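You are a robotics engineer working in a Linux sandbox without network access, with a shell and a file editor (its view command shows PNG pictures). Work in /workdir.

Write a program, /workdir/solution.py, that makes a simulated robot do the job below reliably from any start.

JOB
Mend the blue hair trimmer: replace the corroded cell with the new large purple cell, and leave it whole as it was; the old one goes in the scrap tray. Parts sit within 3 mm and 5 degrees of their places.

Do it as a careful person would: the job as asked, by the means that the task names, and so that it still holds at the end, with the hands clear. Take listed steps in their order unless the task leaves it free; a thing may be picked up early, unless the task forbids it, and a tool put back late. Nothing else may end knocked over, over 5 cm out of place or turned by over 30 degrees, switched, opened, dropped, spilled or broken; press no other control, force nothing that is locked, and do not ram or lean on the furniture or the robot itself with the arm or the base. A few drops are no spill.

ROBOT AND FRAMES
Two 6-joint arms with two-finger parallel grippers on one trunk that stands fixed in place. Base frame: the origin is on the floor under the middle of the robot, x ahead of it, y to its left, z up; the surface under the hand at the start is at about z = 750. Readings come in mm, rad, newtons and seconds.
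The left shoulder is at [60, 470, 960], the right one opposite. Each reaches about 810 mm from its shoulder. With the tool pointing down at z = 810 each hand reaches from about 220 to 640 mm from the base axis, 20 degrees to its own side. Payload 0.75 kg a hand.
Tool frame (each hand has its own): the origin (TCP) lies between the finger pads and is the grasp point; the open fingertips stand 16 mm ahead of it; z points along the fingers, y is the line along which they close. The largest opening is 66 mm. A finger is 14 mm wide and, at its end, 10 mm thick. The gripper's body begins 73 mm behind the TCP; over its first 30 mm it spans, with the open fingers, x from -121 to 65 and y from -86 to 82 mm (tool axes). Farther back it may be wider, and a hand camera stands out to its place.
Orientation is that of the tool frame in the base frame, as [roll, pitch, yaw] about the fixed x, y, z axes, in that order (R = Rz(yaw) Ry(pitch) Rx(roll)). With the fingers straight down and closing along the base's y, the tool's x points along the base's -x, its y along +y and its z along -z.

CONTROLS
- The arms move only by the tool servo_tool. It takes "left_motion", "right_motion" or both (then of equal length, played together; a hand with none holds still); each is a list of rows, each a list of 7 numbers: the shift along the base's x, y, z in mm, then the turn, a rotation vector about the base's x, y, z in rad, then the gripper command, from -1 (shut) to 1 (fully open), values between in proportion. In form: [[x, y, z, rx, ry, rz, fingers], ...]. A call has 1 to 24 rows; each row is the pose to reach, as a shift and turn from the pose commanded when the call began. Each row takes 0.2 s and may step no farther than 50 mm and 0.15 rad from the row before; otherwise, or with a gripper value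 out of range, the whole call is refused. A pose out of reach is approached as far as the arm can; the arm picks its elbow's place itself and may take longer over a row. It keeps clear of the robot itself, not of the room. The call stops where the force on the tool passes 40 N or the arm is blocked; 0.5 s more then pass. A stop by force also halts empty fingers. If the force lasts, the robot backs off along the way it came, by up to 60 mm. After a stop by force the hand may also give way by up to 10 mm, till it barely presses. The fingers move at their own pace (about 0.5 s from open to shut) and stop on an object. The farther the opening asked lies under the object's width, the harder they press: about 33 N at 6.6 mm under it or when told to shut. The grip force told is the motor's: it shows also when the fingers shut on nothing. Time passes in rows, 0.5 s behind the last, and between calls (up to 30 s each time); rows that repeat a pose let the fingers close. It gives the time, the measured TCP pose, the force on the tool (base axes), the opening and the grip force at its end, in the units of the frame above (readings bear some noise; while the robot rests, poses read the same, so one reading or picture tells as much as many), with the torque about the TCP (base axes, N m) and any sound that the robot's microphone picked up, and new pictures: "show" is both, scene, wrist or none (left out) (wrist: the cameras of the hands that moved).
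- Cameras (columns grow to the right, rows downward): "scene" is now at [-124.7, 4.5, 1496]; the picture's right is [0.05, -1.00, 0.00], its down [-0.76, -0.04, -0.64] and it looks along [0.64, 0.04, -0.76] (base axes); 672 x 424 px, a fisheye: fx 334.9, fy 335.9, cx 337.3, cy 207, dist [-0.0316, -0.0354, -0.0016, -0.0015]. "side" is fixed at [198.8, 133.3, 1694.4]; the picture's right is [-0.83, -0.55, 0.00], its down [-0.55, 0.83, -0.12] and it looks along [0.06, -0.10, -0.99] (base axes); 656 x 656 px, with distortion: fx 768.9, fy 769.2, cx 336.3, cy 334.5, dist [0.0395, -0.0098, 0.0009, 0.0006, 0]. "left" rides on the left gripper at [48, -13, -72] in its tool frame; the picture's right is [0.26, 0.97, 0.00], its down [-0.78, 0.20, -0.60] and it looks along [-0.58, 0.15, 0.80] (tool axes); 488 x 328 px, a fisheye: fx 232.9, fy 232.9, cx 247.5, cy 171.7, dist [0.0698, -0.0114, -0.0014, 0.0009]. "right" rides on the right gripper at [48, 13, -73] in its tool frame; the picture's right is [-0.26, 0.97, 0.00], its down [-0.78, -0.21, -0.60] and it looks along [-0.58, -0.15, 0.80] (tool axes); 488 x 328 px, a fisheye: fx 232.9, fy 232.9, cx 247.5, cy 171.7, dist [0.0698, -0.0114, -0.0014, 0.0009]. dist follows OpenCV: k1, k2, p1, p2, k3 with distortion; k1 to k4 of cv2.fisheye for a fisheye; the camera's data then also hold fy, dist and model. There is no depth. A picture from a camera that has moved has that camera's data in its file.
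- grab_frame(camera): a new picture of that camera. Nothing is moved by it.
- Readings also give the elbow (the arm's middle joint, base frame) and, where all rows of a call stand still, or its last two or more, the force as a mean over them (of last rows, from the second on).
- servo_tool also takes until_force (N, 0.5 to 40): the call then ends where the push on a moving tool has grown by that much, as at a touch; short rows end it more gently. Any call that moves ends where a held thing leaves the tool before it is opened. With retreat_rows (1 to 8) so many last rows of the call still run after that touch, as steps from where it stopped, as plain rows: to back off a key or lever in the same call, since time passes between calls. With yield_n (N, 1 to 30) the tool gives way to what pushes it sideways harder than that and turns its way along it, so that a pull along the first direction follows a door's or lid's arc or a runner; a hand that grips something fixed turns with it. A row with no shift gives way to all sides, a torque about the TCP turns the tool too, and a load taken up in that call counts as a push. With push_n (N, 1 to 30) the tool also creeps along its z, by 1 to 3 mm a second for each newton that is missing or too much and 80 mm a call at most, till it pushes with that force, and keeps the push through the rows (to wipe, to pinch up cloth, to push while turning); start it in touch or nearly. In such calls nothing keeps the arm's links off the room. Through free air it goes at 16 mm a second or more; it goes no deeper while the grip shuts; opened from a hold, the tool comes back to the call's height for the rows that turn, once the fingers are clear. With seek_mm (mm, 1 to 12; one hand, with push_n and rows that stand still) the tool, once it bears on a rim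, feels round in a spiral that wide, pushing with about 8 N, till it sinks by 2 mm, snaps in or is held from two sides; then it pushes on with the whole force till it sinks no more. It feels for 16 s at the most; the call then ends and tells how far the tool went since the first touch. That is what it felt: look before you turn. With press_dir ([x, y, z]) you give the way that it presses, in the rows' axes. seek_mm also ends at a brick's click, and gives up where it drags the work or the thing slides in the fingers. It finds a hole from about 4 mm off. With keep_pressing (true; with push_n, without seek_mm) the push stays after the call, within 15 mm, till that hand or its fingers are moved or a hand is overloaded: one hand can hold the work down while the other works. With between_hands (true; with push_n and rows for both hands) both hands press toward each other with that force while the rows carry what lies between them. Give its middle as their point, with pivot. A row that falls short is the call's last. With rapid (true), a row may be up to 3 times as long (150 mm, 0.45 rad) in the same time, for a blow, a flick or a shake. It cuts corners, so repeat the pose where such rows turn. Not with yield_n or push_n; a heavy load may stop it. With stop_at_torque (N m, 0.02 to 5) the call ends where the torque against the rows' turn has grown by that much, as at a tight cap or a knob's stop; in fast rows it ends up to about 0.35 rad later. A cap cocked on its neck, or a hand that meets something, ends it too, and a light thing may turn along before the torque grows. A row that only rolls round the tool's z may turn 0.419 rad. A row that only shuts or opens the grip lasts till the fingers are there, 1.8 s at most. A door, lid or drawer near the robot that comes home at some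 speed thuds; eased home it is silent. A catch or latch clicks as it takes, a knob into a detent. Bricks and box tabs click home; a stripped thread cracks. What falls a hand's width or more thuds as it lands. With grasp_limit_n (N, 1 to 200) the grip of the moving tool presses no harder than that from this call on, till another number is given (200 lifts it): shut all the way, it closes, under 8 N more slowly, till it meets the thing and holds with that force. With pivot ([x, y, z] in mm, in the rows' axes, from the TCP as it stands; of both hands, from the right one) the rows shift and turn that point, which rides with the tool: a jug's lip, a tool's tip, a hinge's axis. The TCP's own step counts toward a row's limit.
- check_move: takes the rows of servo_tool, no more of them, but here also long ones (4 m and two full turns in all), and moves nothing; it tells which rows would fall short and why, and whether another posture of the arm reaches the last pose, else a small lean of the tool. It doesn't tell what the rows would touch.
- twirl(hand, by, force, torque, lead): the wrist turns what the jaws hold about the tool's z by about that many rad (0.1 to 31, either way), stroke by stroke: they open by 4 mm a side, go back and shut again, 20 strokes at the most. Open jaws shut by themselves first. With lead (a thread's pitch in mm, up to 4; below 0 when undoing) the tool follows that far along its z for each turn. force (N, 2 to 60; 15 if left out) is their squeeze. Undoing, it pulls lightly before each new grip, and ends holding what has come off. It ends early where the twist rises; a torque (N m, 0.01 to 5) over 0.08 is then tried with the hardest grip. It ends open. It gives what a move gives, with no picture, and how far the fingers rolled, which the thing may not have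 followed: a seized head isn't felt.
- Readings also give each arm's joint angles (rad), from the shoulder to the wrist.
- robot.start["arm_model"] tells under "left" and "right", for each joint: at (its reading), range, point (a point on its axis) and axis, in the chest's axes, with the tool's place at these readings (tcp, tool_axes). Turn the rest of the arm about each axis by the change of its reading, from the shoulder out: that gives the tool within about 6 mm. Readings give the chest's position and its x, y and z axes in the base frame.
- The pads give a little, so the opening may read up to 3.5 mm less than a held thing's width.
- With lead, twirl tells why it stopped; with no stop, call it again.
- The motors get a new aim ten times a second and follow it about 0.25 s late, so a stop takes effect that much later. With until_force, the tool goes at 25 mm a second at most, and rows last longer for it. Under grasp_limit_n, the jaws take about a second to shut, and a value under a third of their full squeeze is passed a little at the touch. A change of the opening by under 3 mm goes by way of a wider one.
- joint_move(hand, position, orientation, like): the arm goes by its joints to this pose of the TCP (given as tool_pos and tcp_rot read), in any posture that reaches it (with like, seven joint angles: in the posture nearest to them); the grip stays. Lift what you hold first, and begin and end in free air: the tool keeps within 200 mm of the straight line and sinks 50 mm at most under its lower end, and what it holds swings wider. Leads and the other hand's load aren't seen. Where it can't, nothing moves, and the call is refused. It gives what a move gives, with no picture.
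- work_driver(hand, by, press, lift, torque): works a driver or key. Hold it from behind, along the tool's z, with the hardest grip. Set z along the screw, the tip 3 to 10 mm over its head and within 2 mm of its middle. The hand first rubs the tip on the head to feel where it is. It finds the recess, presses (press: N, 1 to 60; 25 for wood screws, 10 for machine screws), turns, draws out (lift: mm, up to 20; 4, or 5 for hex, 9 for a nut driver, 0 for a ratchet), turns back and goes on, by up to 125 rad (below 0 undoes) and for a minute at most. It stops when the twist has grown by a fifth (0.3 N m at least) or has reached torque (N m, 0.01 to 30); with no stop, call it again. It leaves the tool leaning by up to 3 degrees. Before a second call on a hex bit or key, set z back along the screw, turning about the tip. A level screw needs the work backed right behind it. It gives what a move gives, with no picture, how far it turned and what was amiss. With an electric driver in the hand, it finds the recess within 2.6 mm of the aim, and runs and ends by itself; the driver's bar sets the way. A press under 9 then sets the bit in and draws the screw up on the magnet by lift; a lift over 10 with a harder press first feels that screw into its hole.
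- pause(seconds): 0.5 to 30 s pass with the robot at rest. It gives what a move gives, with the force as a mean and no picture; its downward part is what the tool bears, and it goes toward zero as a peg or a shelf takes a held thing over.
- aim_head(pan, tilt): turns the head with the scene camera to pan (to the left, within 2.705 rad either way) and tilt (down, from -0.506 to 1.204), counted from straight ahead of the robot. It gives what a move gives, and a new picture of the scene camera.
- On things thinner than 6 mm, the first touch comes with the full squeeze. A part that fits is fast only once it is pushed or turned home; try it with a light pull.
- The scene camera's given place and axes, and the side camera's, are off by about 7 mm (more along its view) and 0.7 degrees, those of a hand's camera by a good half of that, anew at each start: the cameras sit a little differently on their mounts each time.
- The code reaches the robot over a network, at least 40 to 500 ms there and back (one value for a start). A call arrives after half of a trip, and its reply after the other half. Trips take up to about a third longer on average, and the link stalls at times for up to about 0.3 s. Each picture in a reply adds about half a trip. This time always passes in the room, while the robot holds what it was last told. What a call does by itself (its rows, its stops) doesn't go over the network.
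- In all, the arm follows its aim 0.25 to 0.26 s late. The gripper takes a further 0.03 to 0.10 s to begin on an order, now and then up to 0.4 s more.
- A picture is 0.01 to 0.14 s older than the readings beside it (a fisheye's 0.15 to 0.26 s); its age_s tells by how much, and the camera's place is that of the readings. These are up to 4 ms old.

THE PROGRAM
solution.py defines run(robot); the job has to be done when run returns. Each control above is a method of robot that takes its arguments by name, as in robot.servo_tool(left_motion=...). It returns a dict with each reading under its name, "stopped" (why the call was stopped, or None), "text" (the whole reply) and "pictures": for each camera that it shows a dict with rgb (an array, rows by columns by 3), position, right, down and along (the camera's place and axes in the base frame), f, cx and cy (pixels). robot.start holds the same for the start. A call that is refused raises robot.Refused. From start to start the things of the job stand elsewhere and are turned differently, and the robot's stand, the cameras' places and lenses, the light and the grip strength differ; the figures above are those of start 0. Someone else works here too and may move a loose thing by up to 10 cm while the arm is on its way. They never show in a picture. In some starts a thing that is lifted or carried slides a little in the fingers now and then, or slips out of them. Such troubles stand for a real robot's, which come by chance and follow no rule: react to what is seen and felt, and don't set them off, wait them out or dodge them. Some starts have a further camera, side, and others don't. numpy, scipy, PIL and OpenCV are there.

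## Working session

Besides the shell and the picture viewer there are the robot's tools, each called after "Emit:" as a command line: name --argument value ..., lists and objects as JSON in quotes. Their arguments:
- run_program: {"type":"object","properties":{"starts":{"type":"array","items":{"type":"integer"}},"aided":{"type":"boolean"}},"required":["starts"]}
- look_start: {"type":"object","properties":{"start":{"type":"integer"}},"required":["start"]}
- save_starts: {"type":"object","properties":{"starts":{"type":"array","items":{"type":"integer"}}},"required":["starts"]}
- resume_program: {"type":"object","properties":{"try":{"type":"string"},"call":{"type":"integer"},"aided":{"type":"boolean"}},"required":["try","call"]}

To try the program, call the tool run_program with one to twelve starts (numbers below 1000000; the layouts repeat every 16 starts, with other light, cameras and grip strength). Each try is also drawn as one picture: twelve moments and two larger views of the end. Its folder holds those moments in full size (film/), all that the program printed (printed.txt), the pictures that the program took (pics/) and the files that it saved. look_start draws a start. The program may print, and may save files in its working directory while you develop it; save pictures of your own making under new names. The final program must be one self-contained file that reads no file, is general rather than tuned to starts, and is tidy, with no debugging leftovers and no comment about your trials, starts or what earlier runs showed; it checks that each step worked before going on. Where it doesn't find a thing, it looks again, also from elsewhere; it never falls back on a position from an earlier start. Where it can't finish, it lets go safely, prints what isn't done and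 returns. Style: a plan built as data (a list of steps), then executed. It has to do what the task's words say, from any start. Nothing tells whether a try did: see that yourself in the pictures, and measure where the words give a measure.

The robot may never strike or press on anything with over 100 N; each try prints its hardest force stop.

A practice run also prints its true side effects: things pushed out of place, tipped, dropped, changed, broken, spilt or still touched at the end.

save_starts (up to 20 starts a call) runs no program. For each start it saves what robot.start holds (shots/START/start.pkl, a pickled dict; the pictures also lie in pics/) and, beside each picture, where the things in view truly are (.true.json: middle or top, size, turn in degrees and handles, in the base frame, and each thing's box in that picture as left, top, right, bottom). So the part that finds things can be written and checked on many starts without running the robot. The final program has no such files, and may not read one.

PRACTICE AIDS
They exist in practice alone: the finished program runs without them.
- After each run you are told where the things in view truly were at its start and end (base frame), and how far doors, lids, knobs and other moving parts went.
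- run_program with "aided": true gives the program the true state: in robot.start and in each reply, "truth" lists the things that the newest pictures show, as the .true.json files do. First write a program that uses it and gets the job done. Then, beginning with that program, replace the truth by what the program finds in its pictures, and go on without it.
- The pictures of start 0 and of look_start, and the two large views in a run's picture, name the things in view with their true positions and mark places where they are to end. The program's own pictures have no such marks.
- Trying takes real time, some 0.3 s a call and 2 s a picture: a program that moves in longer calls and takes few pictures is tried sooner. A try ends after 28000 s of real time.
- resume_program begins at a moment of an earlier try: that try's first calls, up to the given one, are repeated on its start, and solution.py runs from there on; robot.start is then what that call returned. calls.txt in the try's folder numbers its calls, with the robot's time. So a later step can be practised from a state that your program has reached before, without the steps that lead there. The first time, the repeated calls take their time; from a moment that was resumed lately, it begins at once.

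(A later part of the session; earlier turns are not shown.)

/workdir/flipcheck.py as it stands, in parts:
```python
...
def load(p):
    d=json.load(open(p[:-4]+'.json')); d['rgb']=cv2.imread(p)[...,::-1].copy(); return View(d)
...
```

View /tmp/m.png

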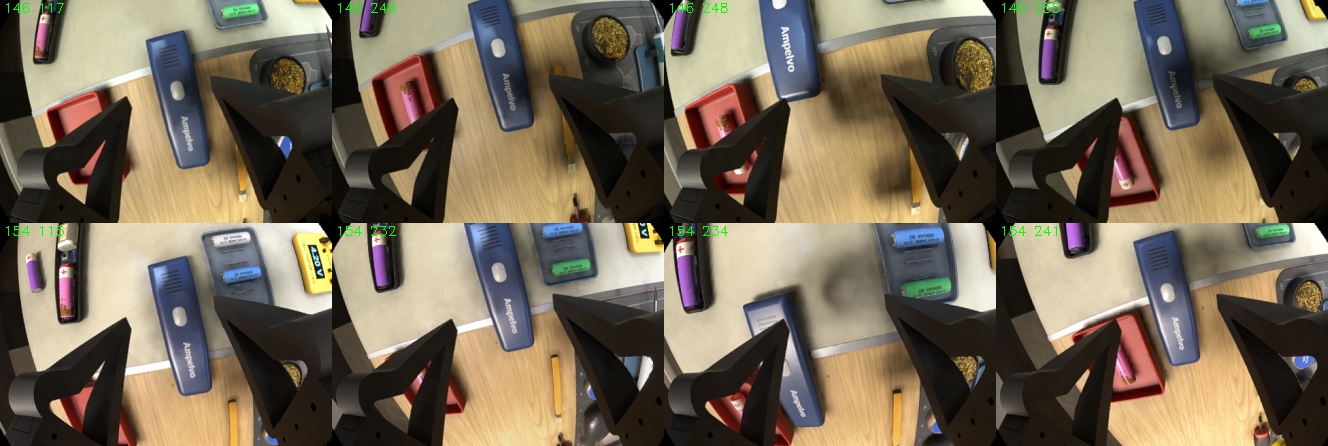

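Emit:
run_program --starts '[156,157,158,159,160,161,162,163,164,165,166,167]'

```text
start 156: the program ran to its end; ended at 463 s after 262 calls; force stops 0; side effects: none; picture: runs/059_start156/film.png
truly, at the start (base frame, mm): large trimmer shell middle [405.0, 95.0, 764.0], turned -118.0 degrees; large purple cell middle [296.0, 244.0, 759.0], turned 116.0 degrees; blue trimmer cover middle [397.0, 80.0, 769.0], turned -118.0 degrees; scrap tray top [380.0, -135.0, 754.0], turned -90.0 degrees; new parts tray middle [375.0, 270.0, 756.0], turned -90.0 degrees; cell charger plug middle [625.0, 377.0, 806.0], turned 0.0 degrees; scrap tray middle [380.0, -135.0, 762.0], turned -90.0 degrees; cell charger cord middle [634.0, 285.0, 757.0]; charger button middle [658.0, 170.0, 775.0], slid to -0.0 (shut 0.0, open 1.0); cell charger spring contact middle [687.0, 162.0, 780.0], slid to -0.6 (shut -1.0, open 2.0); cell charger middle [670.0, 140.0, 768.0], turned -90.0 degrees; battery cell middle [605.0, 54.0, 759.0], turned 180.0 degrees; flux brush middle [568.0, -203.0, 754.0], turned -92.0 degrees; battery cell middle [605.0, -30.0, 759.0], turned 180.0 degrees; battery cell middle [605.0, 12.0, 759.0], turned 180.0 degrees
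truly, at the end (base frame, mm): large trimmer shell middle [407.0, 94.0, 764.0], turned -119.0 degrees; large purple cell middle [382.0, 48.0, 763.0], turned -120.0 degrees; blue trimmer cover middle [399.0, 79.0, 769.0], turned -119.0 degrees; corroded cell middle [385.0, -133.0, 763.0], turned 89.0 degrees; scrap tray top [380.0, -135.0, 754.0], turned -90.0 degrees; new parts tray middle [375.0, 270.0, 756.0], turned -90.0 degrees; scrap tray middle [380.0, -135.0, 762.0], turned -90.0 degrees; stubby screwdriver middle [568.0, -360.0, 766.0], turned 95.0 degrees; contact cleaner nozzle middle [634.0, -466.0, 964.0], slid to -0.0 (shut 0.0, open 3.0); cell charger plug middle [625.0, 377.0, 806.0], turned 0.0 degrees; contact cleaner can middle [634.0, -458.0, 853.0], turned 90.0 degrees; flux brush middle [568.0, -203.0, 754.0], turned -92.0 degrees; clear tape roll middle [632.0, -398.0, 762.0], turned 90.0 degrees; computer mouse middle [635.0, -300.0, 772.0], turned 174.0 degrees; cell charger cord middle [634.0, 285.0, 757.0]; stiff cleaning brush middle [572.0, -632.0, 754.0], turned 93.0 degrees
truly, parts that move: charger button slides from 0 (shut) to 1 (open) mm: -0 at the start, -0 to -0 on the way, -0 at the end; cell charger spring contact slides from -1 (shut) to 2 (open) mm: -0.6 at the start, -0.6 to -0.6 on the way, -0.6 at the end; contact cleaner nozzle slides from 0 (shut) to 3 (open) mm: -0 at the start, -0 to -0 on the way, -0 at the end; soldering iron button slides from 0 (shut) to 1 (open) mm: -0 at the start, -0 to -0 on the way, -0 at the end
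Done: the trimmer has its new cell and is closed; the corroded cell is in the scrap tray.

start 157: the program ran to its end; ended at 371 s after 234 calls; force stops 0; side effects: none; picture: runs/059_start157/film.png
truly, at the start (base frame, mm): large trimmer shell middle [388.0, -23.0, 764.0], turned -84.0 degrees; large purple cell middle [314.0, -13.0, 759.0], turned -111.0 degrees; blue trimmer cover middle [390.0, -40.0, 769.0], turned -84.0 degrees; scrap tray top [380.0, -235.0, 754.0], turned -90.0 degrees; new parts tray middle [375.0, 170.0, 756.0], turned -90.0 degrees; scrap tray middle [380.0, -235.0, 762.0], turned -90.0 degrees; cell charger plug middle [625.0, 277.0, 806.0], turned 0.0 degrees; cell charger cord middle [634.0, 185.0, 757.0]; battery cell middle [605.0, -46.0, 759.0], turned 180.0 degrees; battery cell middle [605.0, -88.0, 759.0], turned 180.0 degrees; cell charger middle [670.0, 40.0, 768.0], turned -90.0 degrees; spare cell tray middle [605.0, -90.0, 754.0], turned 90.0 degrees; flux brush middle [568.0, -303.0, 754.0], turned -92.0 degrees; battery cell middle [605.0, -130.0, 759.0], turned 180.0 degrees
truly, at the end (base frame, mm): large trimmer shell middle [377.0, -18.0, 764.0], turned -88.0 degrees; large trimmer motor middle [375.0, 14.0, 763.0], turned -88.0 degrees; switch board middle [377.0, -21.0, 764.0], turned -88.0 degrees; large purple cell middle [379.0, -70.0, 763.0], turned -86.0 degrees; blue trimmer cover middle [377.0, -35.0, 769.0], turned -88.0 degrees; corroded cell middle [383.0, -235.0, 763.0], turned -89.0 degrees; scrap tray top [380.0, -235.0, 754.0], turned -90.0 degrees; scrap tray middle [380.0, -235.0, 762.0], turned -90.0 degrees; new parts tray middle [375.0, 170.0, 756.0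], turned -90.0 degrees; stubby screwdriver middle [568.0, -460.0, 766.0], turned 95.0 degrees; flux brush middle [568.0, -303.0, 754.0], turned -92.0 degrees; contact cleaner nozzle middle [634.0, -566.0, 964.0], slid to -0.0 (shut 0.0, open 3.0); cell charger plug middle [625.0, 277.0, 806.0], turned 0.0 degrees; contact cleaner can middle [634.0, -558.0, 853.0], turned 90.0 degrees; computer mouse middle [635.0, -400.0, 772.0], turned 174.0 degrees; clear tape roll middle [632.0, -498.0, 762.0], turned 90.0 degrees
truly, parts that move: contact cleaner nozzle slides from 0 (shut) to 3 (open) mm: -0 at the start, -0 to -0 on the way, -0 at the end; charger button slides from 0 (shut) to 1 (open) mm: -0 at the start, -0 to -0 on the way, -0 at the end; cell charger spring contact slides from -1 (shut) to 2 (open) mm: -0.6 at the start, -0.6 to -0.6 on the way, -0.6 at the end
Done: the trimmer has its new cell and is closed; the corroded cell is in the scrap tray.

start 158: the program ran to its end; ended at 355 s after 209 calls; force stops 0; side effects: none; picture: runs/059_start158/film.png
truly, at the start (base frame, mm): large trimmer shell middle [427.0, 4.0, 764.0], turned -103.0 degrees; large purple cell middle [542.0, -110.0, 759.0], turned 77.0 degrees; blue trimmer cover middle [423.0, -12.0, 769.0], turned -103.0 degrees; scrap tray top [430.0, -235.0, 754.0], turned -90.0 degrees; new parts tray middle [425.0, 170.0, 756.0], turned -90.0 degrees; scrap tray middle [430.0, -235.0, 762.0], turned -90.0 degrees; battery cell middle [655.0, -46.0, 759.0], turned 180.0 degrees; cell charger plug middle [675.0, 277.0, 806.0], turned 0.0 degrees; cell charger cord middle [684.0, 185.0, 757.0]; battery cell middle [655.0, -88.0, 759.0], turned 180.0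 degrees; spare cell tray middle [655.0, -90.0, 754.0], turned 90.0 degrees
truly, at the end (base frame, mm): large trimmer shell middle [421.0, 11.0, 764.0], turned -109.0 degrees; large trimmer motor middle [432.0, 41.0, 763.0], turned -109.0 degrees; switch board middle [420.0, 8.0, 764.0], turned -109.0 degrees; large purple cell middle [403.0, -39.0, 763.0], turned -109.0 degrees; blue trimmer cover middle [415.0, -5.0, 769.0], turned -109.0 degrees; corroded cell middle [430.0, -235.0, 763.0], turned -90.0 degrees; scrap tray top [430.0, -235.0, 754.0], turned -90.0 degrees; scrap tray middle [430.0, -235.0, 762.0], turned -90.0 degrees; new parts tray middle [425.0, 170.0, 756.0], turned -90.0 degrees; stubby screwdriver middle [618.0, -460.0, 766.0], turned 95.0 degrees; flux brush middle [618.0, -303.0, 754.0], turned -92.0 degrees
truly, parts that move: contact cleaner nozzle slides from 0 (shut) to 3 (open) mm: -0 at the start, -0 to -0 on the way, -0 at the end; cell charger spring contact slides from -1 (shut) to 2 (open) mm: -0.6 at the start, -0.6 to -0.6 on the way, -0.6 at the end; charger button slides from 0 (shut) to 1 (open) mm: -0 at the start, -0 to -0 on the way, -0 at the end
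Done: the trimmer has its new cell and is closed; the corroded cell is in the scrap tray.

start 159: the program ran to its end; ended at 511 s after 295 calls; force stops 0; side effects: none; picture: runs/059_start159/film.png
truly, at the start (base frame, mm): large trimmer shell middle [400.0, 100.0, 764.0], turned -38.0 degrees; large purple cell middle [281.0, 388.0, 759.0], turned 149.0 degrees; blue trimmer cover middle [414.0, 89.0, 769.0], turned -38.0 degrees; scrap tray top [308.0, -48.0, 754.0], turned -179.0 degrees; scrap tray middle [308.0, -48.0, 762.0], turned -179.0 degrees; battery cell middle [555.0, -30.0, 759.0], turned 180.0 degrees; battery cell middle [555.0, 12.0, 759.0], turned 180.0 degrees; spare cell tray middle [555.0, 10.0, 754.0], turned 90.0 degrees; flux brush middle [518.0, -203.0, 754.0], turned -92.0 degrees; cell charger plug middle [575.0, 377.0, 806.0], turned 0.0 degrees; battery cell middle [555.0, 54.0, 759.0], turned 180.0 degrees; brass wool pot middle [584.0, -118.0, 766.0], turned 90.0 degrees; flux tin lid middle [584.0, -198.0, 768.0], turned 90.0 degrees; flux tin middle [584.0, -198.0, 761.0], turned 90.0 degrees; new parts tray middle [325.0, 270.0, 756.0], turned -90.0 degrees; soldering iron button middle [654.0, -168.0, 794.0], slid to -0.0 (shut 0.0, open 1.0)
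truly, at the end (base frame, mm): large trimmer shell middle [397.0, 101.0, 764.0], turned -38.0 degrees; large purple cell middle [438.0, 69.0, 763.0], turned -38.0 degrees; blue trimmer cover middle [410.0, 90.0, 769.0], turned -38.0 degrees; corroded cell middle [311.0, -47.0, 763.0], turned 0.0 degrees; scrap tray top [308.0, -48.0, 754.0], turned -179.0 degrees; new parts tray middle [325.0, 270.0, 756.0], turned -90.0 degrees; stubby screwdriver middle [518.0, -360.0, 766.0], turned 95.0 degrees; contact cleaner nozzle middle [584.0, -466.0, 964.0], slid to -0.0 (shut 0.0, open 3.0); cell charger plug middle [575.0, 377.0, 806.0], turned 0.0 degrees; contact cleaner can middle [584.0, -458.0, 853.0], turned 90.0 degrees; clear tape roll middle [582.0, -398.0, 762.0], turned 90.0 degrees; flux brush middle [518.0, -203.0, 754.0], turned -92.0 degrees; computer mouse middle [585.0, -300.0, 772.0], turned 174.0 degrees; cell charger cord middle [584.0, 285.0, 757.0]; scrap tray middle [308.0, -48.0, 762.0], turned -179.0 degrees; flux tin lid middle [584.0, -198.0, 768.0], turned 90.0 degrees
truly, parts that move: soldering iron button slides from 0 (shut) to 1 (open) mm: -0 at the start, -0 to -0 on the way, -0 at the end; contact cleaner nozzle slides from 0 (shut) to 3 (open) mm: -0 at the start, -0 to -0 on the way, -0 at the end; charger button slides from 0 (shut) to 1 (open) mm: -0 at the start, -0 to -0 on the way, -0 at the end; cell charger spring contact slides from -1 (shut) to 2 (open) mm: -0.6 at the start, -0.6 to -0.6 on the way, -0.6 at the end; cell tester spring contact slides from -1 (shut) to 2 (open) mm: -0.6 at the start, -0.6 to -0.6 on the way, -0.6 at the end
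Trouble: the corroded cell isn't where it was
Done: the trimmer has its new cell and is closed; the corroded cell is in the scrap tray.

start 160: the program ran to its end; ended at 693 s after 378 calls; force stops 0; side effects: none; picture: runs/059_start160/film.png
truly, at the start (base frame, mm): large trimmer shell middle [416.0, 158.0, 764.0], turned -58.0 degrees; large purple cell middle [294.0, 191.0, 759.0], turned 111.0 degrees; blue trimmer cover middle [425.0, 144.0, 769.0], turned -58.0 degrees; scrap tray top [313.0, -21.0, 754.0], turned 107.0 degrees; new parts tray middle [325.0, 320.0, 756.0], turned -90.0 degrees; scrap tray middle [313.0, -21.0, 762.0], turned 107.0 degrees; cell charger plug middle [575.0, 427.0, 806.0], turned 0.0 degrees; cell charger cord middle [584.0, 335.0, 757.0]; charger button middle [608.0, 220.0, 775.0], slid to -0.0 (shut 0.0, open 1.0); battery cell middle [555.0, 104.0, 759.0], turned 180.0 degrees; cell charger middle [620.0, 190.0, 768.0], turned -90.0 degrees; battery cell middle [555.0, 62.0, 759.0], turned 180.0 degrees; spare cell tray middle [555.0, 60.0, 754.0], turned 90.0 degrees; flux brush middle [518.0, -153.0, 754.0], turned -92.0 degrees; battery cell middle [555.0, 20.0, 759.0], turned 180.0 degrees; brass wool pot middle [584.0, -68.0, 766.0], turned 90.0 degrees
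truly, at the end (base frame, mm): large trimmer shell middle [414.0, 156.0, 764.0], turned -57.0 degrees; large purple cell middle [443.0, 112.0, 764.0], turned -58.0 degrees; blue trimmer cover middle [424.0, 141.0, 769.0], turned -57.0 degrees; corroded cell middle [313.0, -17.0, 763.0], turned 107.0 degrees; scrap tray top [313.0, -21.0, 754.0], turned 107.0 degrees; new parts tray middle [325.0, 320.0, 756.0], turned -90.0 degrees; contact cleaner nozzle middle [584.0, -416.0, 964.0], slid to -0.0 (shut 0.0, open 3.0); stubby screwdriver middle [518.0, -310.0, 766.0], turned 95.0 degrees; contact cleaner can middle [584.0, -408.0, 853.0], turned 90.0 degrees; cell charger plug middle [575.0, 427.0, 806.0], turned 0.0 degrees; clear tape roll middle [582.0, -348.0, 762.0], turned 90.0 degrees; cell charger cord middle [584.0, 335.0, 757.0]; computer mouse middle [585.0, -250.0, 772.0], turned 174.0 degrees; flux brush middle [518.0, -153.0, 754.0], turned -92.0 degrees; thermal pad blister pack middle [620.0, -485.0, 756.0], turned 78.0 degrees; charger button middle [608.0, 220.0, 775.0], slid to -0.0 (shut 0.0, open 1.0)
truly, parts that move: charger button slides from 0 (shut) to 1 (open) mm: -0 at the start, -0 to -0 on the way, -0 at the end; contact cleaner nozzle slides from 0 (shut) to 3 (open) mm: -0 at the start, -0 to -0 on the way, -0 at the end; soldering iron button slides from 0 (shut) to 1 (open) mm: -0 at the start, -0 to -0 on the way, -0 at the end; cell tester spring contact slides from -1 (shut) to 2 (open) mm: -0.6 at the start, -0.6 to -0.6 on the way, -0.6 at the end; cell charger spring contact slides from -1 (shut) to 2 (open) mm: -0.6 at the start, -0.6 to -0.6 on the way, -0.6 at the end
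Trouble: the corroded cell missed the scrap tray
Trouble: the corroded cell lies elsewhere
Done: the trimmer has its new cell and is closed; the corroded cell is in the scrap tray.

start 161: the program ran to its end; ended at 518 s after 314 calls; force stops 0; side effects: none; picture: runs/059_start161/film.png
truly, at the start (base frame, mm): large trimmer shell middle [475.0, 71.0, 764.0], turned -90.0 degrees; large purple cell middle [374.0, 96.0, 759.0], turned 171.0 degrees; blue trimmer cover middle [475.0, 54.0, 769.0], turned -90.0 degrees; scrap tray top [380.0, -185.0, 754.0], turned -90.0 degrees; scrap tray middle [380.0, -185.0, 762.0], turned -90.0 degrees; new parts tray middle [375.0, 220.0, 756.0], turned -90.0 degrees; cell charger plug middle [625.0, 327.0, 806.0], turned 0.0 degrees; battery cell middle [605.0, -80.0, 759.0], turned -180.0 degrees; cell charger cord middle [634.0, 235.0, 757.0]; battery cell middle [605.0, -38.0, 759.0], turned -180.0 degrees; spare cell tray middle [605.0, -40.0, 754.0], turned 90.0 degrees; flux brush middle [568.0, -253.0, 754.0], turned -92.0 degrees; battery cell middle [605.0, 4.0, 759.0], turned -180.0 degrees; brass wool pot middle [634.0, -168.0, 766.0], turned 90.0 degrees; flux tin lid middle [634.0, -248.0, 768.0], turned 90.0 degrees; flux tin middle [634.0, -248.0, 761.0], turned 90.0 degrees
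truly, at the end (base frame, mm): large trimmer shell middle [475.0, 74.0, 764.0], turned -90.0 degrees; large purple cell middle [475.0, 22.0, 763.0], turned -91.0 degrees; blue trimmer cover middle [475.0, 57.0, 769.0], turned -90.0 degrees; corroded cell middle [381.0, -184.0, 763.0], turned 90.0 degrees; scrap tray top [380.0, -185.0, 754.0], turned -90.0 degrees; new parts tray middle [375.0, 220.0, 756.0], turned -90.0 degrees; scrap tray middle [380.0, -185.0, 762.0], turned -90.0 degrees; stubby screwdriver middle [568.0, -410.0, 766.0], turned 95.0 degrees; contact cleaner nozzle middle [634.0, -516.0, 964.0], slid to -0.0 (shut 0.0, open 3.0); contact cleaner can middle [634.0, -508.0, 853.0], turned 90.0 degrees; flux brush middle [568.0, -253.0, 754.0], turned -92.0 degrees; cell charger plug middle [625.0, 327.0, 806.0], turned 0.0 degrees; clear tape roll middle [632.0, -448.0, 762.0], turned 90.0 degrees; computer mouse middle [635.0, -350.0, 772.0], turned 174.0 degrees; flux tin lid middle [634.0, -248.0, 768.0], turned 90.0 degrees; flux tin middle [634.0, -248.0, 761.0], turned 90.0 degrees
truly, parts that move: soldering iron button slides from 0 (shut) to 1 (open) mm: -0 at the start, -0 to -0 on the way, -0 at the end; contact cleaner nozzle slides from 0 (shut) to 3 (open) mm: -0 at the start, -0 to -0 on the way, -0 at the end; charger button slides from 0 (shut) to 1 (open) mm: -0 at the start, -0 to -0 on the way, -0 at the end; cell charger spring contact slides from -1 (shut) to 2 (open) mm: -0.6 at the start, -0.6 to -0.6 on the way, -0.6 at the end
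Trouble: the fingers don't get round the new cell
Trouble: there was no room for the fingers round the new cell
Done: the trimmer has its new cell and is closed; the corroded cell is in the scrap tray.

start 162: the program ran to its end; ended at 509 s after 303 calls; force stops 0; side effects: none; picture: runs/059_start162/film.png
truly, at the start (base frame, mm): large trimmer shell middle [459.0, 29.0, 764.0], turned -10.0 degrees; large purple cell middle [370.0, 303.0, 759.0], turned -55.0 degrees; blue trimmer cover middle [476.0, 26.0, 769.0], turned -10.0 degrees; scrap tray top [430.0, -185.0, 754.0], turned -90.0 degrees; new parts tray middle [425.0, 220.0, 756.0], turned -90.0 degrees; scrap tray middle [430.0, -185.0, 762.0], turned -90.0 degrees; battery cell middle [655.0, 4.0, 759.0], turned 180.0 degrees; cell charger plug middle [675.0, 327.0, 806.0], turned 0.0 degrees; cell charger cord middle [684.0, 235.0, 757.0]; charger button middle [708.0, 120.0, 775.0], slid to -0.0 (shut 0.0, open 1.0); battery cell middle [655.0, -38.0, 759.0], turned 180.0 degrees
truly, at the end (base frame, mm): large trimmer shell middle [464.0, 32.0, 764.0], turned -12.0 degrees; large purple cell middle [515.0, 21.0, 763.0], turned -12.0 degrees; blue trimmer cover middle [481.0, 29.0, 769.0], turned -12.0 degrees; corroded cell middle [437.0, -182.0, 763.0], turned 89.0 degrees; scrap tray top [430.0, -185.0, 754.0], turned -90.0 degrees; new parts tray middle [425.0, 220.0, 756.0], turned -90.0 degrees; scrap tray middle [430.0, -185.0, 762.0], turned -90.0 degrees; stubby screwdriver middle [618.0, -410.0, 766.0], turned 95.0 degrees; flux brush middle [618.0, -253.0, 754.0], turned -92.0 degrees; contact cleaner nozzle middle [684.0, -516.0, 964.0],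 slid to -0.0 (shut 0.0, open 3.0); cell charger plug middle [675.0, 327.0, 806.0], turned 0.0 degrees; contact cleaner can middle [684.0, -508.0, 853.0], turned 90.0 degrees
truly, parts that move: charger button slides from 0 (shut) to 1 (open) mm: -0 at the start, -0 to -0 on the way, -0 at the end; contact cleaner nozzle slides from 0 (shut) to 3 (open) mm: -0 at the start, -0 to -0 on the way, -0 at the end; cell charger spring contact slides from -1 (shut) to 2 (open) mm: -0.6 at the start, -0.6 to -0.6 on the way, -0.6 at the end; cell tester spring contact slides from -1 (shut) to 2 (open) mm: -0.6 at the start, -0.6 to -0.6 on the way, -0.6 at the end; soldering iron button slides from 0 (shut) to 1 (open) mm: -0 at the start, -0 to -0 on the way, -0 at the end
Trouble: the cover lies elsewhere
Done: the trimmer has its new cell and is closed; the corroded cell is in the scrap tray.

start 163: the program ran to its end; ended at 2382 s after 723 calls; force stops 0; side effects: none; picture: runs/059_start163/film.png
truly, at the start (base frame, mm): large trimmer shell middle [363.0, 41.0, 764.0], turned -57.0 degrees; large purple cell middle [230.0, 123.0, 759.0], turned 3.0 degrees; blue trimmer cover middle [373.0, 27.0, 769.0], turned -57.0 degrees; scrap tray top [280.0, -185.0, 754.0], turned -90.0 degrees; new parts tray middle [275.0, 220.0, 756.0], turned -90.0 degrees; scrap tray middle [280.0, -185.0, 762.0], turned -90.0 degrees; cell charger plug middle [525.0, 327.0, 806.0], turned 0.0 degrees; charger button middle [558.0, 120.0, 775.0], slid to -0.0 (shut 0.0, open 1.0); cell charger cord middle [534.0, 235.0, 757.0]; battery cell middle [505.0, -80.0, 759.0], turned 180.0 degrees; battery cell middle [505.0, -38.0, 759.0], turned 180.0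 degrees; battery cell middle [505.0, 4.0, 759.0], turned 180.0 degrees; spare cell tray middle [505.0, -40.0, 754.0], turned 90.0 degrees; cell charger middle [570.0, 90.0, 768.0], turned -90.0 degrees; flux brush middle [468.0, -253.0, 754.0], turned -92.0 degrees; brass wool pot middle [534.0, -168.0, 766.0], turned 90.0 degrees
truly, at the end (base frame, mm): large trimmer shell middle [414.0, 252.0, 764.0], turned -103.0 degrees; large purple cell middle [230.0, 123.0, 759.0], turned 3.0 degrees; blue trimmer cover middle [410.0, 235.0, 769.0], turned -103.0 degrees; scrap tray top [280.0, -185.0, 754.0], turned -90.0 degrees; stubby screwdriver middle [468.0, -410.0, 766.0], turned 95.0 degrees; new parts tray middle [275.0, 220.0, 756.0], turned -90.0 degrees; scrap tray middle [280.0, -185.0, 762.0], turned -90.0 degrees; contact cleaner can middle [534.0, -508.0, 853.0], turned 90.0 degrees; cell charger plug middle [525.0, 327.0, 806.0], turned 0.0 degrees; flux brush middle [468.0, -253.0, 754.0], turned -92.0 degrees; computer mouse middle [535.0, -350.0, 772.0], turned 174.0 degrees; clear tape roll middle [532.0, -448.0, 762.0], turned 90.0 degrees; flux tin lid middle [534.0, -248.0, 768.0], turned 90.0 degrees; flux tin middle [534.0, -248.0, 761.0], turned 90.0 degrees; cell charger cord middle [534.0, 235.0, 757.0]; combination pliers handle middle [610.0, -425.0, 759.0], turned to 0.0 degrees (shut 0.0, open 28.0)
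truly, parts that move: charger button slides from 0 (shut) to 1 (open) mm: -0 at the start, -0 to -0 on the way, -0 at the end; contact cleaner nozzle slides from 0 (shut) to 3 (open) mm: -0 at the start, -0 to -0 on the way, -0 at the end; cell charger spring contact slides from -1 (shut) to 2 (open) mm: -0.6 at the start, -0.6 to -0.6 on the way, -0.6 at the end; cell tester spring contact slides from -1 (shut) to 2 (open) mm: -0.6 at the start, -0.6 to -0.6 on the way, -0.6 at the end; combination pliers handle turns from 0 (shut) to 28 (open) degrees: 0 at the start, 0 to 0 on the way, 0 at the end; soldering iron button slides from 0 (shut) to 1 (open) mm: -0 at the start, -0 to -0 on the way, -0 at the end; notebook cover turns from 0 (shut) to 178 (open) degrees: -0 at the start, -0 to -0 on the way, -0 at the end
Trouble: stopped in row 6 (left hand): the held thing left the tool; the commanded pose is now the measured one
Trouble: something is in the way of the cover
Trouble: something is in the way of the cover
Trouble: something is in the way of the cover
Trouble: the trimmer isn't where it was
Trouble: the trimmer is nowhere to be seen
Trouble: the trimmer is nowhere to be seen
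Trouble: the trimmer is nowhere to be seen
Trouble: the trimmer is nowhere to be seen
Trouble: the trimmer is nowhere to be seen
Trouble: the trimmer is nowhere to be seen
Not done: put the corroded cell in the scrap tray; fit the new cell; put the cover back on; put the trimmer back where it lay; take the hands clear

start 164: the program ran to its end; ended at 357 s after 206 calls; force stops 0; side effects: none; picture: runs/059_start164/film.png
truly, at the start (base frame, mm): large trimmer shell middle [353.0, 22.0, 764.0], turned -104.0 degrees; large purple cell middle [251.0, -60.0, 759.0], turned 76.0 degrees; blue trimmer cover middle [349.0, 5.0, 769.0], turned -104.0 degrees; scrap tray top [280.0, -185.0, 754.0], turned -90.0 degrees; scrap tray middle [280.0, -185.0, 762.0], turned -90.0 degrees; new parts tray middle [275.0, 220.0, 756.0], turned -90.0 degrees; flux brush middle [468.0, -253.0, 754.0], turned -92.0 degrees; battery cell middle [505.0, 4.0, 759.0], turned -180.0 degrees; flux tin lid middle [534.0, -248.0, 768.0], turned 90.0 degrees; brass wool pot middle [534.0, -168.0, 766.0], turned 90.0 degrees; flux tin middle [534.0, -248.0, 761.0], turned 90.0 degrees; battery cell middle [505.0, -38.0, 759.0], turned -180.0 degrees; spare cell tray middle [505.0, -40.0, 754.0], turned 90.0 degrees; cell charger middle [570.0, 90.0, 768.0], turned -90.0 degrees; battery cell middle [505.0, -80.0, 759.0], turned -180.0 degrees; computer mouse middle [535.0, -350.0, 772.0], turned 174.0 degrees
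truly, at the end (base frame, mm): large trimmer shell middle [347.0, 27.0, 764.0], turned -108.0 degrees; large trimmer motor middle [356.0, 57.0, 763.0], turned -108.0 degrees; switch board middle [346.0, 24.0, 764.0], turned -108.0 degrees; large purple cell middle [331.0, -23.0, 763.0], turned -106.0 degrees; blue trimmer cover middle [341.0, 11.0, 769.0], turned -107.0 degrees; corroded cell middle [284.0, -182.0, 763.0], turned 89.0 degrees; scrap tray top [280.0, -185.0, 754.0], turned -90.0 degrees; new parts tray middle [275.0, 220.0, 756.0], turned -90.0 degrees; stubby screwdriver middle [468.0, -410.0, 766.0], turned 95.0 degrees; contact cleaner nozzle middle [534.0, -516.0, 964.0], slid to -0.0 (shut 0.0, open 3.0); scrap tray middle [280.0, -185.0, 762.0], turned -90.0 degrees; contact cleaner can middle [534.0, -508.0, 853.0], turned 90.0 degrees; cell charger plug middle [525.0, 327.0, 806.0], turned 0.0 degrees; flux brush middle [468.0, -253.0, 754.0], turned -92.0 degrees; computer mouse middle [535.0, -350.0, 772.0], turned 174.0 degrees; clear tape roll middle [532.0, -448.0, 762.0], turned 90.0 degrees
truly, parts that move: soldering iron button slides from 0 (shut) to 1 (open) mm: -0 at the start, -0 to -0 on the way, -0 at the end; contact cleaner nozzle slides from 0 (shut) to 3 (open) mm: -0 at the start, -0 to -0 on the way, -0 at the end; charger button slides from 0 (shut) to 1 (open) mm: -0 at the start, -0 to -0 on the way, -0 at the end; cell charger spring contact slides from -1 (shut) to 2 (open) mm: -0.6 at the start, -0.6 to -0.6 on the way, -0.6 at the end
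Done: the trimmer has its new cell and is closed; the corroded cell is in the scrap tray.

start 165: the program ran to its end; ended at 439 s after 277 calls; force stops 0; side effects: none; picture: runs/059_start165/film.png
truly, at the start (base frame, mm): large trimmer shell middle [408.0, 15.0, 764.0], turned -118.0 degrees; large purple cell middle [364.0, 272.0, 759.0], turned 120.0 degrees; blue trimmer cover middle [400.0, 0.0, 769.0], turned -118.0 degrees; scrap tray top [421.0, -165.0, 754.0], turned 104.0 degrees; scrap tray middle [421.0, -165.0, 762.0], turned 104.0 degrees; new parts tray middle [375.0, 170.0, 756.0], turned -90.0 degrees; flux brush middle [568.0, -303.0, 754.0], turned -92.0 degrees; battery cell middle [605.0, -130.0, 759.0], turned 180.0 degrees; cell charger plug middle [625.0, 277.0, 806.0], turned 0.0 degrees; battery cell middle [605.0, -88.0, 759.0], turned 180.0 degrees; spare cell tray middle [605.0, -90.0, 754.0], turned 90.0 degrees; brass wool pot middle [634.0, -218.0, 766.0], turned 90.0 degrees; battery cell middle [605.0, -46.0, 759.0], turned 180.0 degrees; flux tin lid middle [634.0, -298.0, 768.0], turned 90.0 degrees; flux tin middle [634.0, -298.0, 761.0], turned 90.0 degrees; cell charger cord middle [634.0, 185.0, 757.0]
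truly, at the end (base frame, mm): large trimmer shell middle [410.0, 13.0, 764.0], turned -119.0 degrees; large purple cell middle [385.0, -33.0, 763.0], turned -120.0 degrees; blue trimmer cover middle [402.0, -2.0, 769.0], turned -119.0 degrees; corroded cell middle [423.0, -163.0, 763.0], turned 103.0 degrees; scrap tray top [421.0, -165.0, 754.0], turned 104.0 degrees; new parts tray middle [375.0, 170.0, 756.0], turned -90.0 degrees; scrap tray middle [421.0, -165.0, 762.0], turned 104.0 degrees; stubby screwdriver middle [568.0, -460.0, 766.0], turned 95.0 degrees; flux brush middle [568.0, -303.0, 754.0], turned -92.0 degrees; contact cleaner nozzle middle [634.0, -566.0, 964.0], slid to -0.0 (shut 0.0, open 3.0); cell charger plug middle [625.0, 277.0, 806.0], turned 0.0 degrees; contact cleaner can middle [634.0, -558.0, 853.0], turned 90.0 degrees; computer mouse middle [635.0, -400.0, 772.0], turned 174.0 degrees; clear tape roll middle [632.0, -498.0, 762.0], turned 90.0 degrees; flux tin lid middle [634.0, -298.0, 768.0], turned 90.0 degrees; flux tin middle [634.0, -298.0, 761.0], turned 90.0 degrees
truly, parts that move: contact cleaner nozzle slides from 0 (shut) to 3 (open) mm: -0 at the start, -0 to -0 on the way, -0 at the end; charger button slides from 0 (shut) to 1 (open) mm: -0 at the start, -0 to -0 on the way, -0 at the end
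Done: the trimmer has its new cell and is closed; the corroded cell is in the scrap tray.

start 166: the program ran to its end; ended at 584 s after 370 calls; force stops 0; side effects: none; picture: runs/059_start166/film.png
truly, at the start (base frame, mm): large trimmer shell middle [381.0, 90.0, 764.0], turned -63.0 degrees; large purple cell middle [368.0, 422.0, 759.0], turned 153.0 degrees; blue trimmer cover middle [389.0, 75.0, 769.0], turned -63.0 degrees; scrap tray top [330.0, -85.0, 754.0], turned -90.0 degrees; scrap tray middle [330.0, -85.0, 762.0], turned -90.0 degrees; new parts tray middle [325.0, 320.0, 756.0], turned -90.0 degrees; cell charger plug middle [575.0, 427.0, 806.0], turned 0.0 degrees; cell charger cord middle [584.0, 335.0, 757.0]; flux brush middle [518.0, -153.0, 754.0], turned -92.0 degrees; charger button middle [608.0, 220.0, 775.0], slid to -0.0 (shut 0.0, open 1.0); battery cell middle [555.0, 20.0, 759.0], turned 180.0 degrees; brass wool pot middle [584.0, -68.0, 766.0], turned 90.0 degrees; cell charger middle [620.0, 190.0, 768.0], turned -90.0 degrees; battery cell middle [555.0, 104.0, 759.0], turned 180.0 degrees; flux tin lid middle [584.0, -148.0, 768.0], turned 90.0 degrees; flux tin middle [584.0, -148.0, 761.0], turned 90.0 degrees
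truly, at the end (base frame, mm): large trimmer shell middle [384.0, 92.0, 764.0], turned -65.0 degrees; large purple cell middle [407.0, 45.0, 763.0], turned -65.0 degrees; blue trimmer cover middle [392.0, 77.0, 769.0], turned -65.0 degrees; corroded cell middle [331.0, -81.0, 763.0], turned 91.0 degrees; scrap tray top [330.0, -85.0, 754.0], turned -90.0 degrees; new parts tray middle [325.0, 320.0, 756.0], turned -90.0 degrees; contact cleaner nozzle middle [584.0, -416.0, 964.0], slid to -0.0 (shut 0.0, open 3.0); stubby screwdriver middle [518.0, -310.0, 766.0], turned 95.0 degrees; contact cleaner can middle [584.0, -408.0, 853.0], turned 90.0 degrees; cell charger plug middle [575.0, 427.0, 806.0], turned 0.0 degrees; clear tape roll middle [582.0, -348.0, 762.0], turned 90.0 degrees; scrap tray middle [330.0, -85.0, 762.0], turned -90.0 degrees; cell charger cord middle [584.0, 335.0, 757.0]; stiff cleaning brush middle [522.0, -582.0, 754.0], turned 93.0 degrees; computer mouse middle [585.0, -250.0, 772.0], turned 174.0 degrees; flux brush middle [518.0, -153.0, 754.0], turned -92.0 degrees
truly, parts that move: charger button slides from 0 (shut) to 1 (open) mm: -0 at the start, -0 to -0 on the way, -0 at the end; soldering iron button slides from 0 (shut) to 1 (open) mm: -0 at the start, -0 to -0 on the way, -0 at the end; contact cleaner nozzle slides from 0 (shut) to 3 (open) mm: -0 at the start, -0 to -0 on the way, -0 at the end; cell charger spring contact slides from -1 (shut) to 2 (open) mm: -0.6 at the start, -0.6 to -0.6 on the way, -0.6 at the end
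Trouble: the cover can't be carried there
Trouble: the cover can't be carried there
Done: the trimmer has its new cell and is closed; the corroded cell is in the scrap tray.

start 167: the program ran to its end; ended at 659 s after 374 calls; force stops 0; side effects: none; picture: runs/059_start167/film.png
truly, at the start (base frame, mm): large trimmer shell middle [357.0, 77.0, 764.0], turned -127.0 degrees; large purple cell middle [329.0, 200.0, 759.0], turned 11.0 degrees; blue trimmer cover middle [347.0, 63.0, 769.0], turned -127.0 degrees; scrap tray top [330.0, -135.0, 754.0], turned -90.0 degrees; new parts tray middle [325.0, 270.0, 756.0], turned -90.0 degrees; scrap tray middle [330.0, -135.0, 762.0], turned -90.0 degrees; cell charger plug middle [575.0, 377.0, 806.0], turned 0.0 degrees; cell charger cord middle [584.0, 285.0, 757.0]; charger button middle [608.0, 170.0, 775.0], slid to -0.0 (shut 0.0, open 1.0); battery cell middle [555.0, 54.0, 759.0], turned -180.0 degrees; cell charger spring contact middle [637.0, 162.0, 780.0], slid to -0.6 (shut -1.0, open 2.0); cell charger middle [620.0, 140.0, 768.0], turned -90.0 degrees; battery cell middle [555.0, 12.0, 759.0], turned -180.0 degrees; spare cell tray middle [555.0, 10.0, 754.0], turned 90.0 degrees; battery cell middle [555.0, -30.0, 759.0], turned -180.0 degrees; flux brush middle [518.0, -203.0, 754.0], turned -92.0 degrees
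truly, at the end (base frame, mm): large trimmer shell middle [357.0, 79.0, 764.0], turned -129.0 degrees; large purple cell middle [323.0, 38.0, 763.0], turned -130.0 degrees; blue trimmer cover middle [346.0, 65.0, 769.0], turned -129.0 degrees; corroded cell middle [333.0, -132.0, 763.0], turned 90.0 degrees; scrap tray top [330.0, -135.0, 754.0], turned -90.0 degrees; new parts tray middle [325.0, 270.0, 756.0], turned -90.0 degrees; stubby screwdriver middle [518.0, -360.0, 766.0], turned 95.0 degrees; contact cleaner nozzle middle [584.0, -466.0, 964.0], slid to -0.0 (shut 0.0, open 3.0); contact cleaner can middle [584.0, -458.0, 853.0], turned 90.0 degrees; cell charger plug middle [575.0, 377.0, 806.0], turned 0.0 degrees; scrap tray middle [330.0, -135.0, 762.0], turned -90.0 degrees; clear tape roll middle [582.0, -398.0, 762.0], turned 90.0 degrees; flux brush middle [518.0, -203.0, 754.0], turned -92.0 degrees; computer mouse middle [585.0, -300.0, 772.0], turned 174.0 degrees; cell charger cord middle [584.0, 285.0, 757.0]; flux tin lid middle [584.0, -198.0, 768.0], turned 90.0 degrees
truly, parts that move: charger button slides from 0 (shut) to 1 (open) mm: -0 at the start, -0 to -0 on the way, -0 at the end; cell charger spring contact slides from -1 (shut) to 2 (open) mm: -0.6 at the start, -0.6 to -0.6 on the way, -0.6 at the end; contact cleaner nozzle slides from 0 (shut) to 3 (open) mm: -0 at the start, -0 to -0 on the way, -0 at the end; cell tester spring contact slides from -1 (shut) to 2 (open) mm: -0.6 at the start, -0.6 to -0.6 on the way, -0.6 at the end; combination pliers handle turns from 0 (shut) to 28 (open) degrees: 0 at the start, 0 to 0 on the way, 0 at the end; soldering iron button slides from 0 (shut) to 1 (open) mm: -0 at the start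, -0 to -0 on the way, -0 at the end
Trouble: stopped in row 5 (right hand): the held thing left the tool; the commanded pose is now the measured one
Done: the trimmer has its new cell and is closed; the corroded cell is in the scrap tray.
```

```bash
cd /workdir && python - <<'E'
import cv2, numpy as np, glob, json
s=163
fs=[f for f in sorted(glob.glob(f'runs/059_start{s}/pics/*.png')) if not f.split('/')[-1].startswith('000')]
print(len(fs))
ims=[]
for f in fs[2:38]:
    d=json.load(open(f[:-4]+'.json'))
    im=cv2.resize(cv2.imread(f),(244,164),interpolation=cv2.INTER_AREA)
    cv2.putText(im,f.split('/')[-1][:5]+str([int(v) for v in d['position']]).replace(' ',''),(3,12),0,0.45,(0,255,0),1); ims.append(im)
cv2.imwrite('/tmp/m.png',np.vstack([np.hstack(ims[i:i+6]) for i in range(0,36,6)]))
E
```

```text
251
```

View /tmp/m.png

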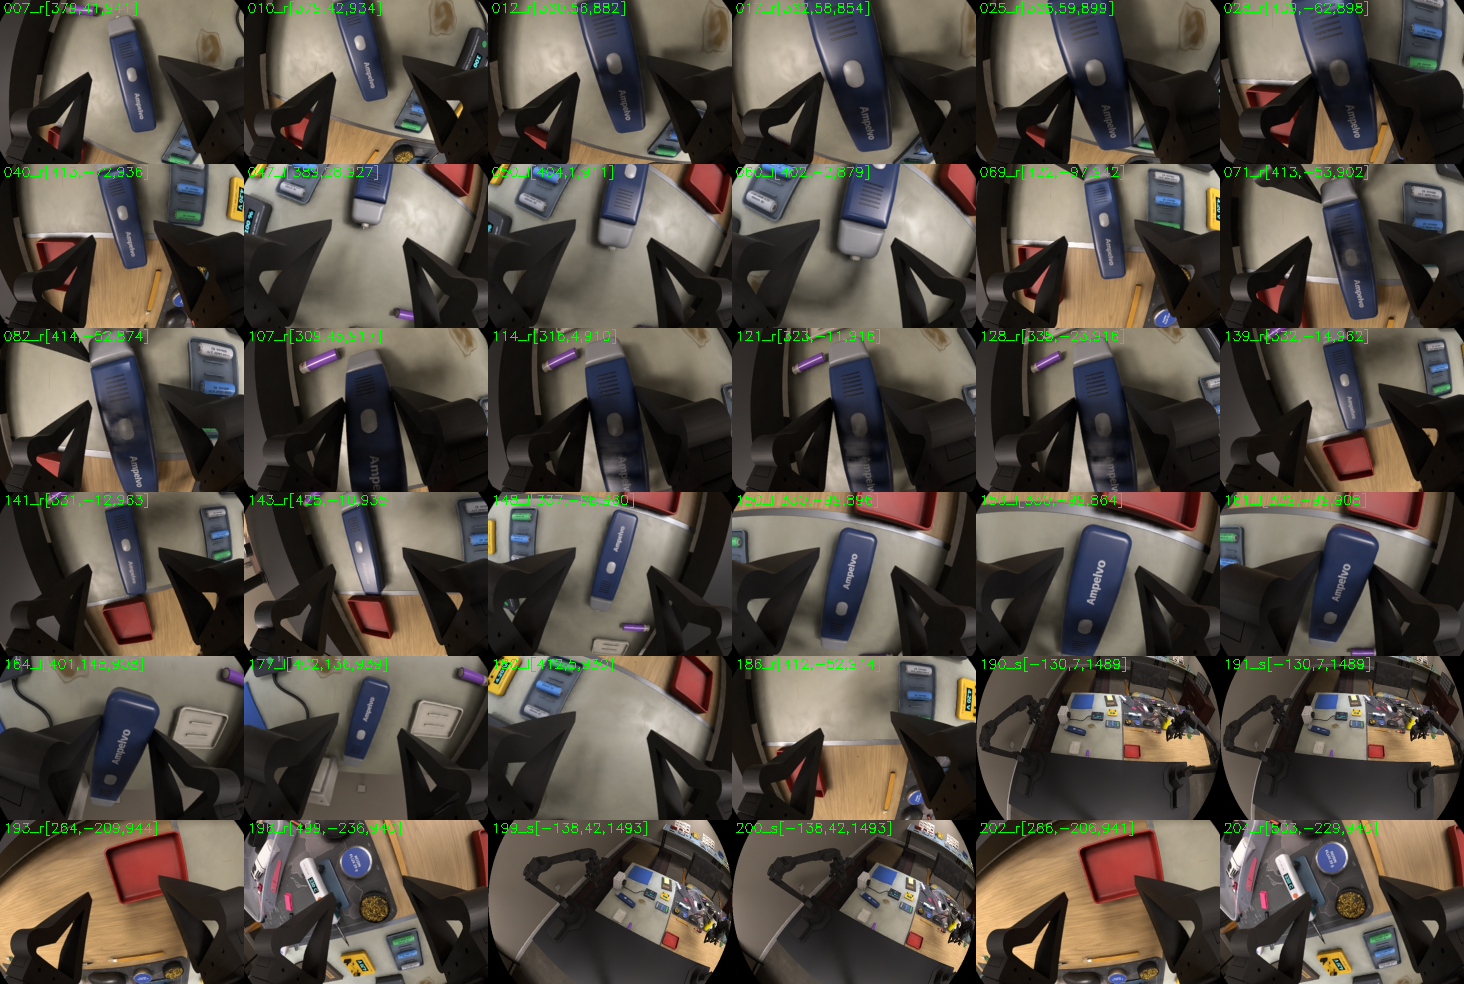

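```bash
cd /workdir && awk 'NR>=44 && NR<=92 {printf "%s:%.1f:%s ", $1, $2-p, substr($4,1,1)} {p=$2}' runs/059_start163/calls.txt; echo; cat > solution.py <<'E'
def run(robot):
    print(robot.start["text"][:1500])
E
```

```text
44:0.9:s 45:1.0:s 46:1.0:s 47:1.6:s 48:0.1:g 49:6.7:s 50:1.0:s 51:1.0:s 52:1.4:s 53:1.3:s 54:4.6:s 55:0.1:g 56:2.0:s 57:0.1:g 58:1.8:s 59:1.0:s 60:0.9:s 61:1.0:s 62:1.0:s 63:1.0:s 64:0.9:s 65:1.6:s 66:0.1:g 67:1.8:s 68:0.9:s 69:1.0:s 70:1.0:s 71:1.8:s 72:1.0:s 73:1.2:s 74:1.3:s 75:1.4:s 76:2.0:s 77:1.4:s 78:1.3:s 79:1.6:s 80:1.2:s 81:1.6:s 82:5.3:s 83:0.9:j 84:1.4:s 85:1.1:s 86:3.2:s 87:0.0:g 88:2.3:s 89:1.2:s 90:1.4:s 91:1.2:s 92:2.3:s 
```

Emit:
resume_program --try "059_start163" --call 76 --aided true

```text
start 163: the program ran to its end; ended at 121 s after 0 calls; force stops 0; side effects: tr body is still touched; tr cover is still touched; picture: runs/060_start163/film.png
truly, at the start (base frame, mm): large trimmer shell middle [363.0, 41.0, 764.0], turned -57.0 degrees; large purple cell middle [230.0, 123.0, 759.0], turned 3.0 degrees; blue trimmer cover middle [373.0, 27.0, 769.0], turned -57.0 degrees; scrap tray top [280.0, -185.0, 754.0], turned -90.0 degrees; new parts tray middle [275.0, 220.0, 756.0], turned -90.0 degrees; scrap tray middle [280.0, -185.0, 762.0], turned -90.0 degrees; cell charger plug middle [525.0, 327.0, 806.0], turned 0.0 degrees; charger button middle [558.0, 120.0, 775.0], slid to -0.0 (shut 0.0, open 1.0); cell charger cord middle [534.0, 235.0, 757.0]; battery cell middle [505.0, -80.0, 759.0], turned 180.0 degrees; battery cell middle [505.0, -38.0, 759.0], turned 180.0 degrees; battery cell middle [505.0, 4.0, 759.0], turned 180.0 degrees; spare cell tray middle [505.0, -40.0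, 754.0], turned 90.0 degrees; cell charger middle [570.0, 90.0, 768.0], turned -90.0 degrees; flux brush middle [468.0, -253.0, 754.0], turned -92.0 degrees; brass wool pot middle [534.0, -168.0, 766.0], turned 90.0 degrees
truly, at the end (base frame, mm): large trimmer shell middle [409.0, -81.0, 811.0], turned -79.0 degrees; large purple cell middle [230.0, 123.0, 759.0], turned 3.0 degrees; blue trimmer cover middle [411.0, -92.0, 826.0], turned -79.0 degrees; scrap tray top [280.0, -185.0, 754.0], turned -90.0 degrees; battery cell middle [505.0, -80.0, 759.0], turned 180.0 degrees; battery cell middle [505.0, -38.0, 759.0], turned 180.0 degrees; spare cell tray middle [505.0, -40.0, 754.0], turned 90.0 degrees; battery cell middle [505.0, 4.0, 759.0], turned 180.0 degrees; brass wool pot middle [534.0, -168.0, 766.0], turned 90.0 degrees; scrap tray middle [280.0, -185.0, 762.0], turned -90.0 degrees; flux brush middle [468.0, -253.0, 754.0], turned -92.0 degrees; cell charger middle [570.0, 90.0, 768.0], turned -90.0 degrees; charger button middle [558.0, 120.0, 775.0], slid to -0.0 (shut 0.0, open 1.0); flux tin lid middle [534.0, -248.0, 768.0], turned 90.0 degrees; flux tin middle [534.0, -248.0, 761.0], turned 90.0 degrees; cell tester middle [625.0, -35.0, 764.0], turned -90.0 degrees
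truly, parts that move: charger button slides from 0 (shut) to 1 (open) mm: -0 at the start, -0 to -0 on the way, -0 at the end; contact cleaner nozzle slides from 0 (shut) to 3 (open) mm: -0 at the start, -0 to -0 on the way, -0 at the end
t: 121.0
left_tool_pos: [383.6, 3.0, 789.8]
left_tcp_rot: [-3.128, -0.487, -1.306]
left_force: [-1.2, 2.4, 0.5]
left_wrist_torque: [-0.08, -0.08, 0.04]
left_width: 0.0
left_grasp_force: 19.3
left_joint angles: [0.906, 0.714, 0.0, 1.508, 0.368, 0.489, 2.456]
left_elbow: [208.9, 280.8, 1147.2]
right_tool_pos: [408.1, -67.1, 824.4]
right_tcp_rot: [3.115, -0.515, 1.831]
right_force: [-0.1, -0.1, -1.4]
right_wrist_torque: [0.01, 0.0, 0.05]
right_width: 44.8
right_grasp_force: 25.2
right_joint angles: [0.693, 0.649, 0.0, 1.504, 0.63, 0.836, 1.614]
right_elbow: [235.5, -322.4, 1164.4]
right joints allow a turn about the tool's z of: [1.396, -4.538]
chest position: [0.1, -0.0, 959.9]
chest axes: [[1.0, 0.0, 0.0], [0.0, 1.0, 0.0], [0.0, 0.0, 1.0]]
head pan, tilt: [0.099, 0.951]
stopped in row 6 (left hand): the held thing left the tool; the commanded pose is now the measured one
```

```bash
cd /workdir && cp bak/final_0420.py solution.py; grep -n -B1 -A12 "LIMIT" dev.py | head -50
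```

```text
136-        if not ok: break
137:SEED=0; LIMIT=2
138-_tell=Rig.tell
139-def tell2(rig,arm,tag='',target=None):
140-    if tag=='plan':
141-        g=target.grasp; kind='over' if len(g.route) else 'wide'
142-        print(f"[{len(rig.robot.log)}] plan {arm.side[0]} {kind} cost {target.cost:.1f} at {transform(g.frame,FINGERTIPS)} axis {g.frame[:3,2]*10} roll {g.roll} open {g.opening} goal {target.goal[:2,3]} {np.degrees(yaw_of(target.goal)):.0f}")
143-    else: _tell(rig,arm,tag,target)
144-Rig.tell=tell2
145-_study=Hand.study
146-def study(hand,thing):
147-    ok=_study(hand,thing); print(f'[{len(hand.rig.robot.log)}] STUDY {ok} {transform(thing.pose,thing.shape.middle)} rpy {np.degrees(Rotation.from_matrix(thing.pose[:3,:3]).as_euler("xyz"))} true {tru(hand.rig.robot,"blue trimmer cover")}'); return ok
148-Hand.study=study
149-def load_job(px,path,stepname):
--
221-        _HUNTS[0]+=1
222:        if _HUNTS[0]>=LIMIT: raise RuntimeError('three hopeless hunts: '+thing.name)
223-        raise
224-Job.hunt=hunt
225-def drill_seat(px,quota,chance=0.35):
226-    """drops right above the seat"""
227-    rng=np.random.default_rng(int(abs(px.start['left_tool_pos'][0]*1000))+SEED); quota=dict(quota)
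228-    send=Hand.send
229-    def slip_send(hand,commands):
230-        t=hand.load
231-        if isinstance(t,Part) and quota.get(t.name,0)>0:
232-            tr=next(o for o in hand.rig.belief.owners if getattr(o,'name','')=='trimmer')
233-            m=inverse(tr.pose@t.fitting.seat)@hand.pose@hand.held
234-            if norm(m[:2,3])<8 and m[2,3]>11 and not hand.rig.snapped and rng.random()<chance:
```

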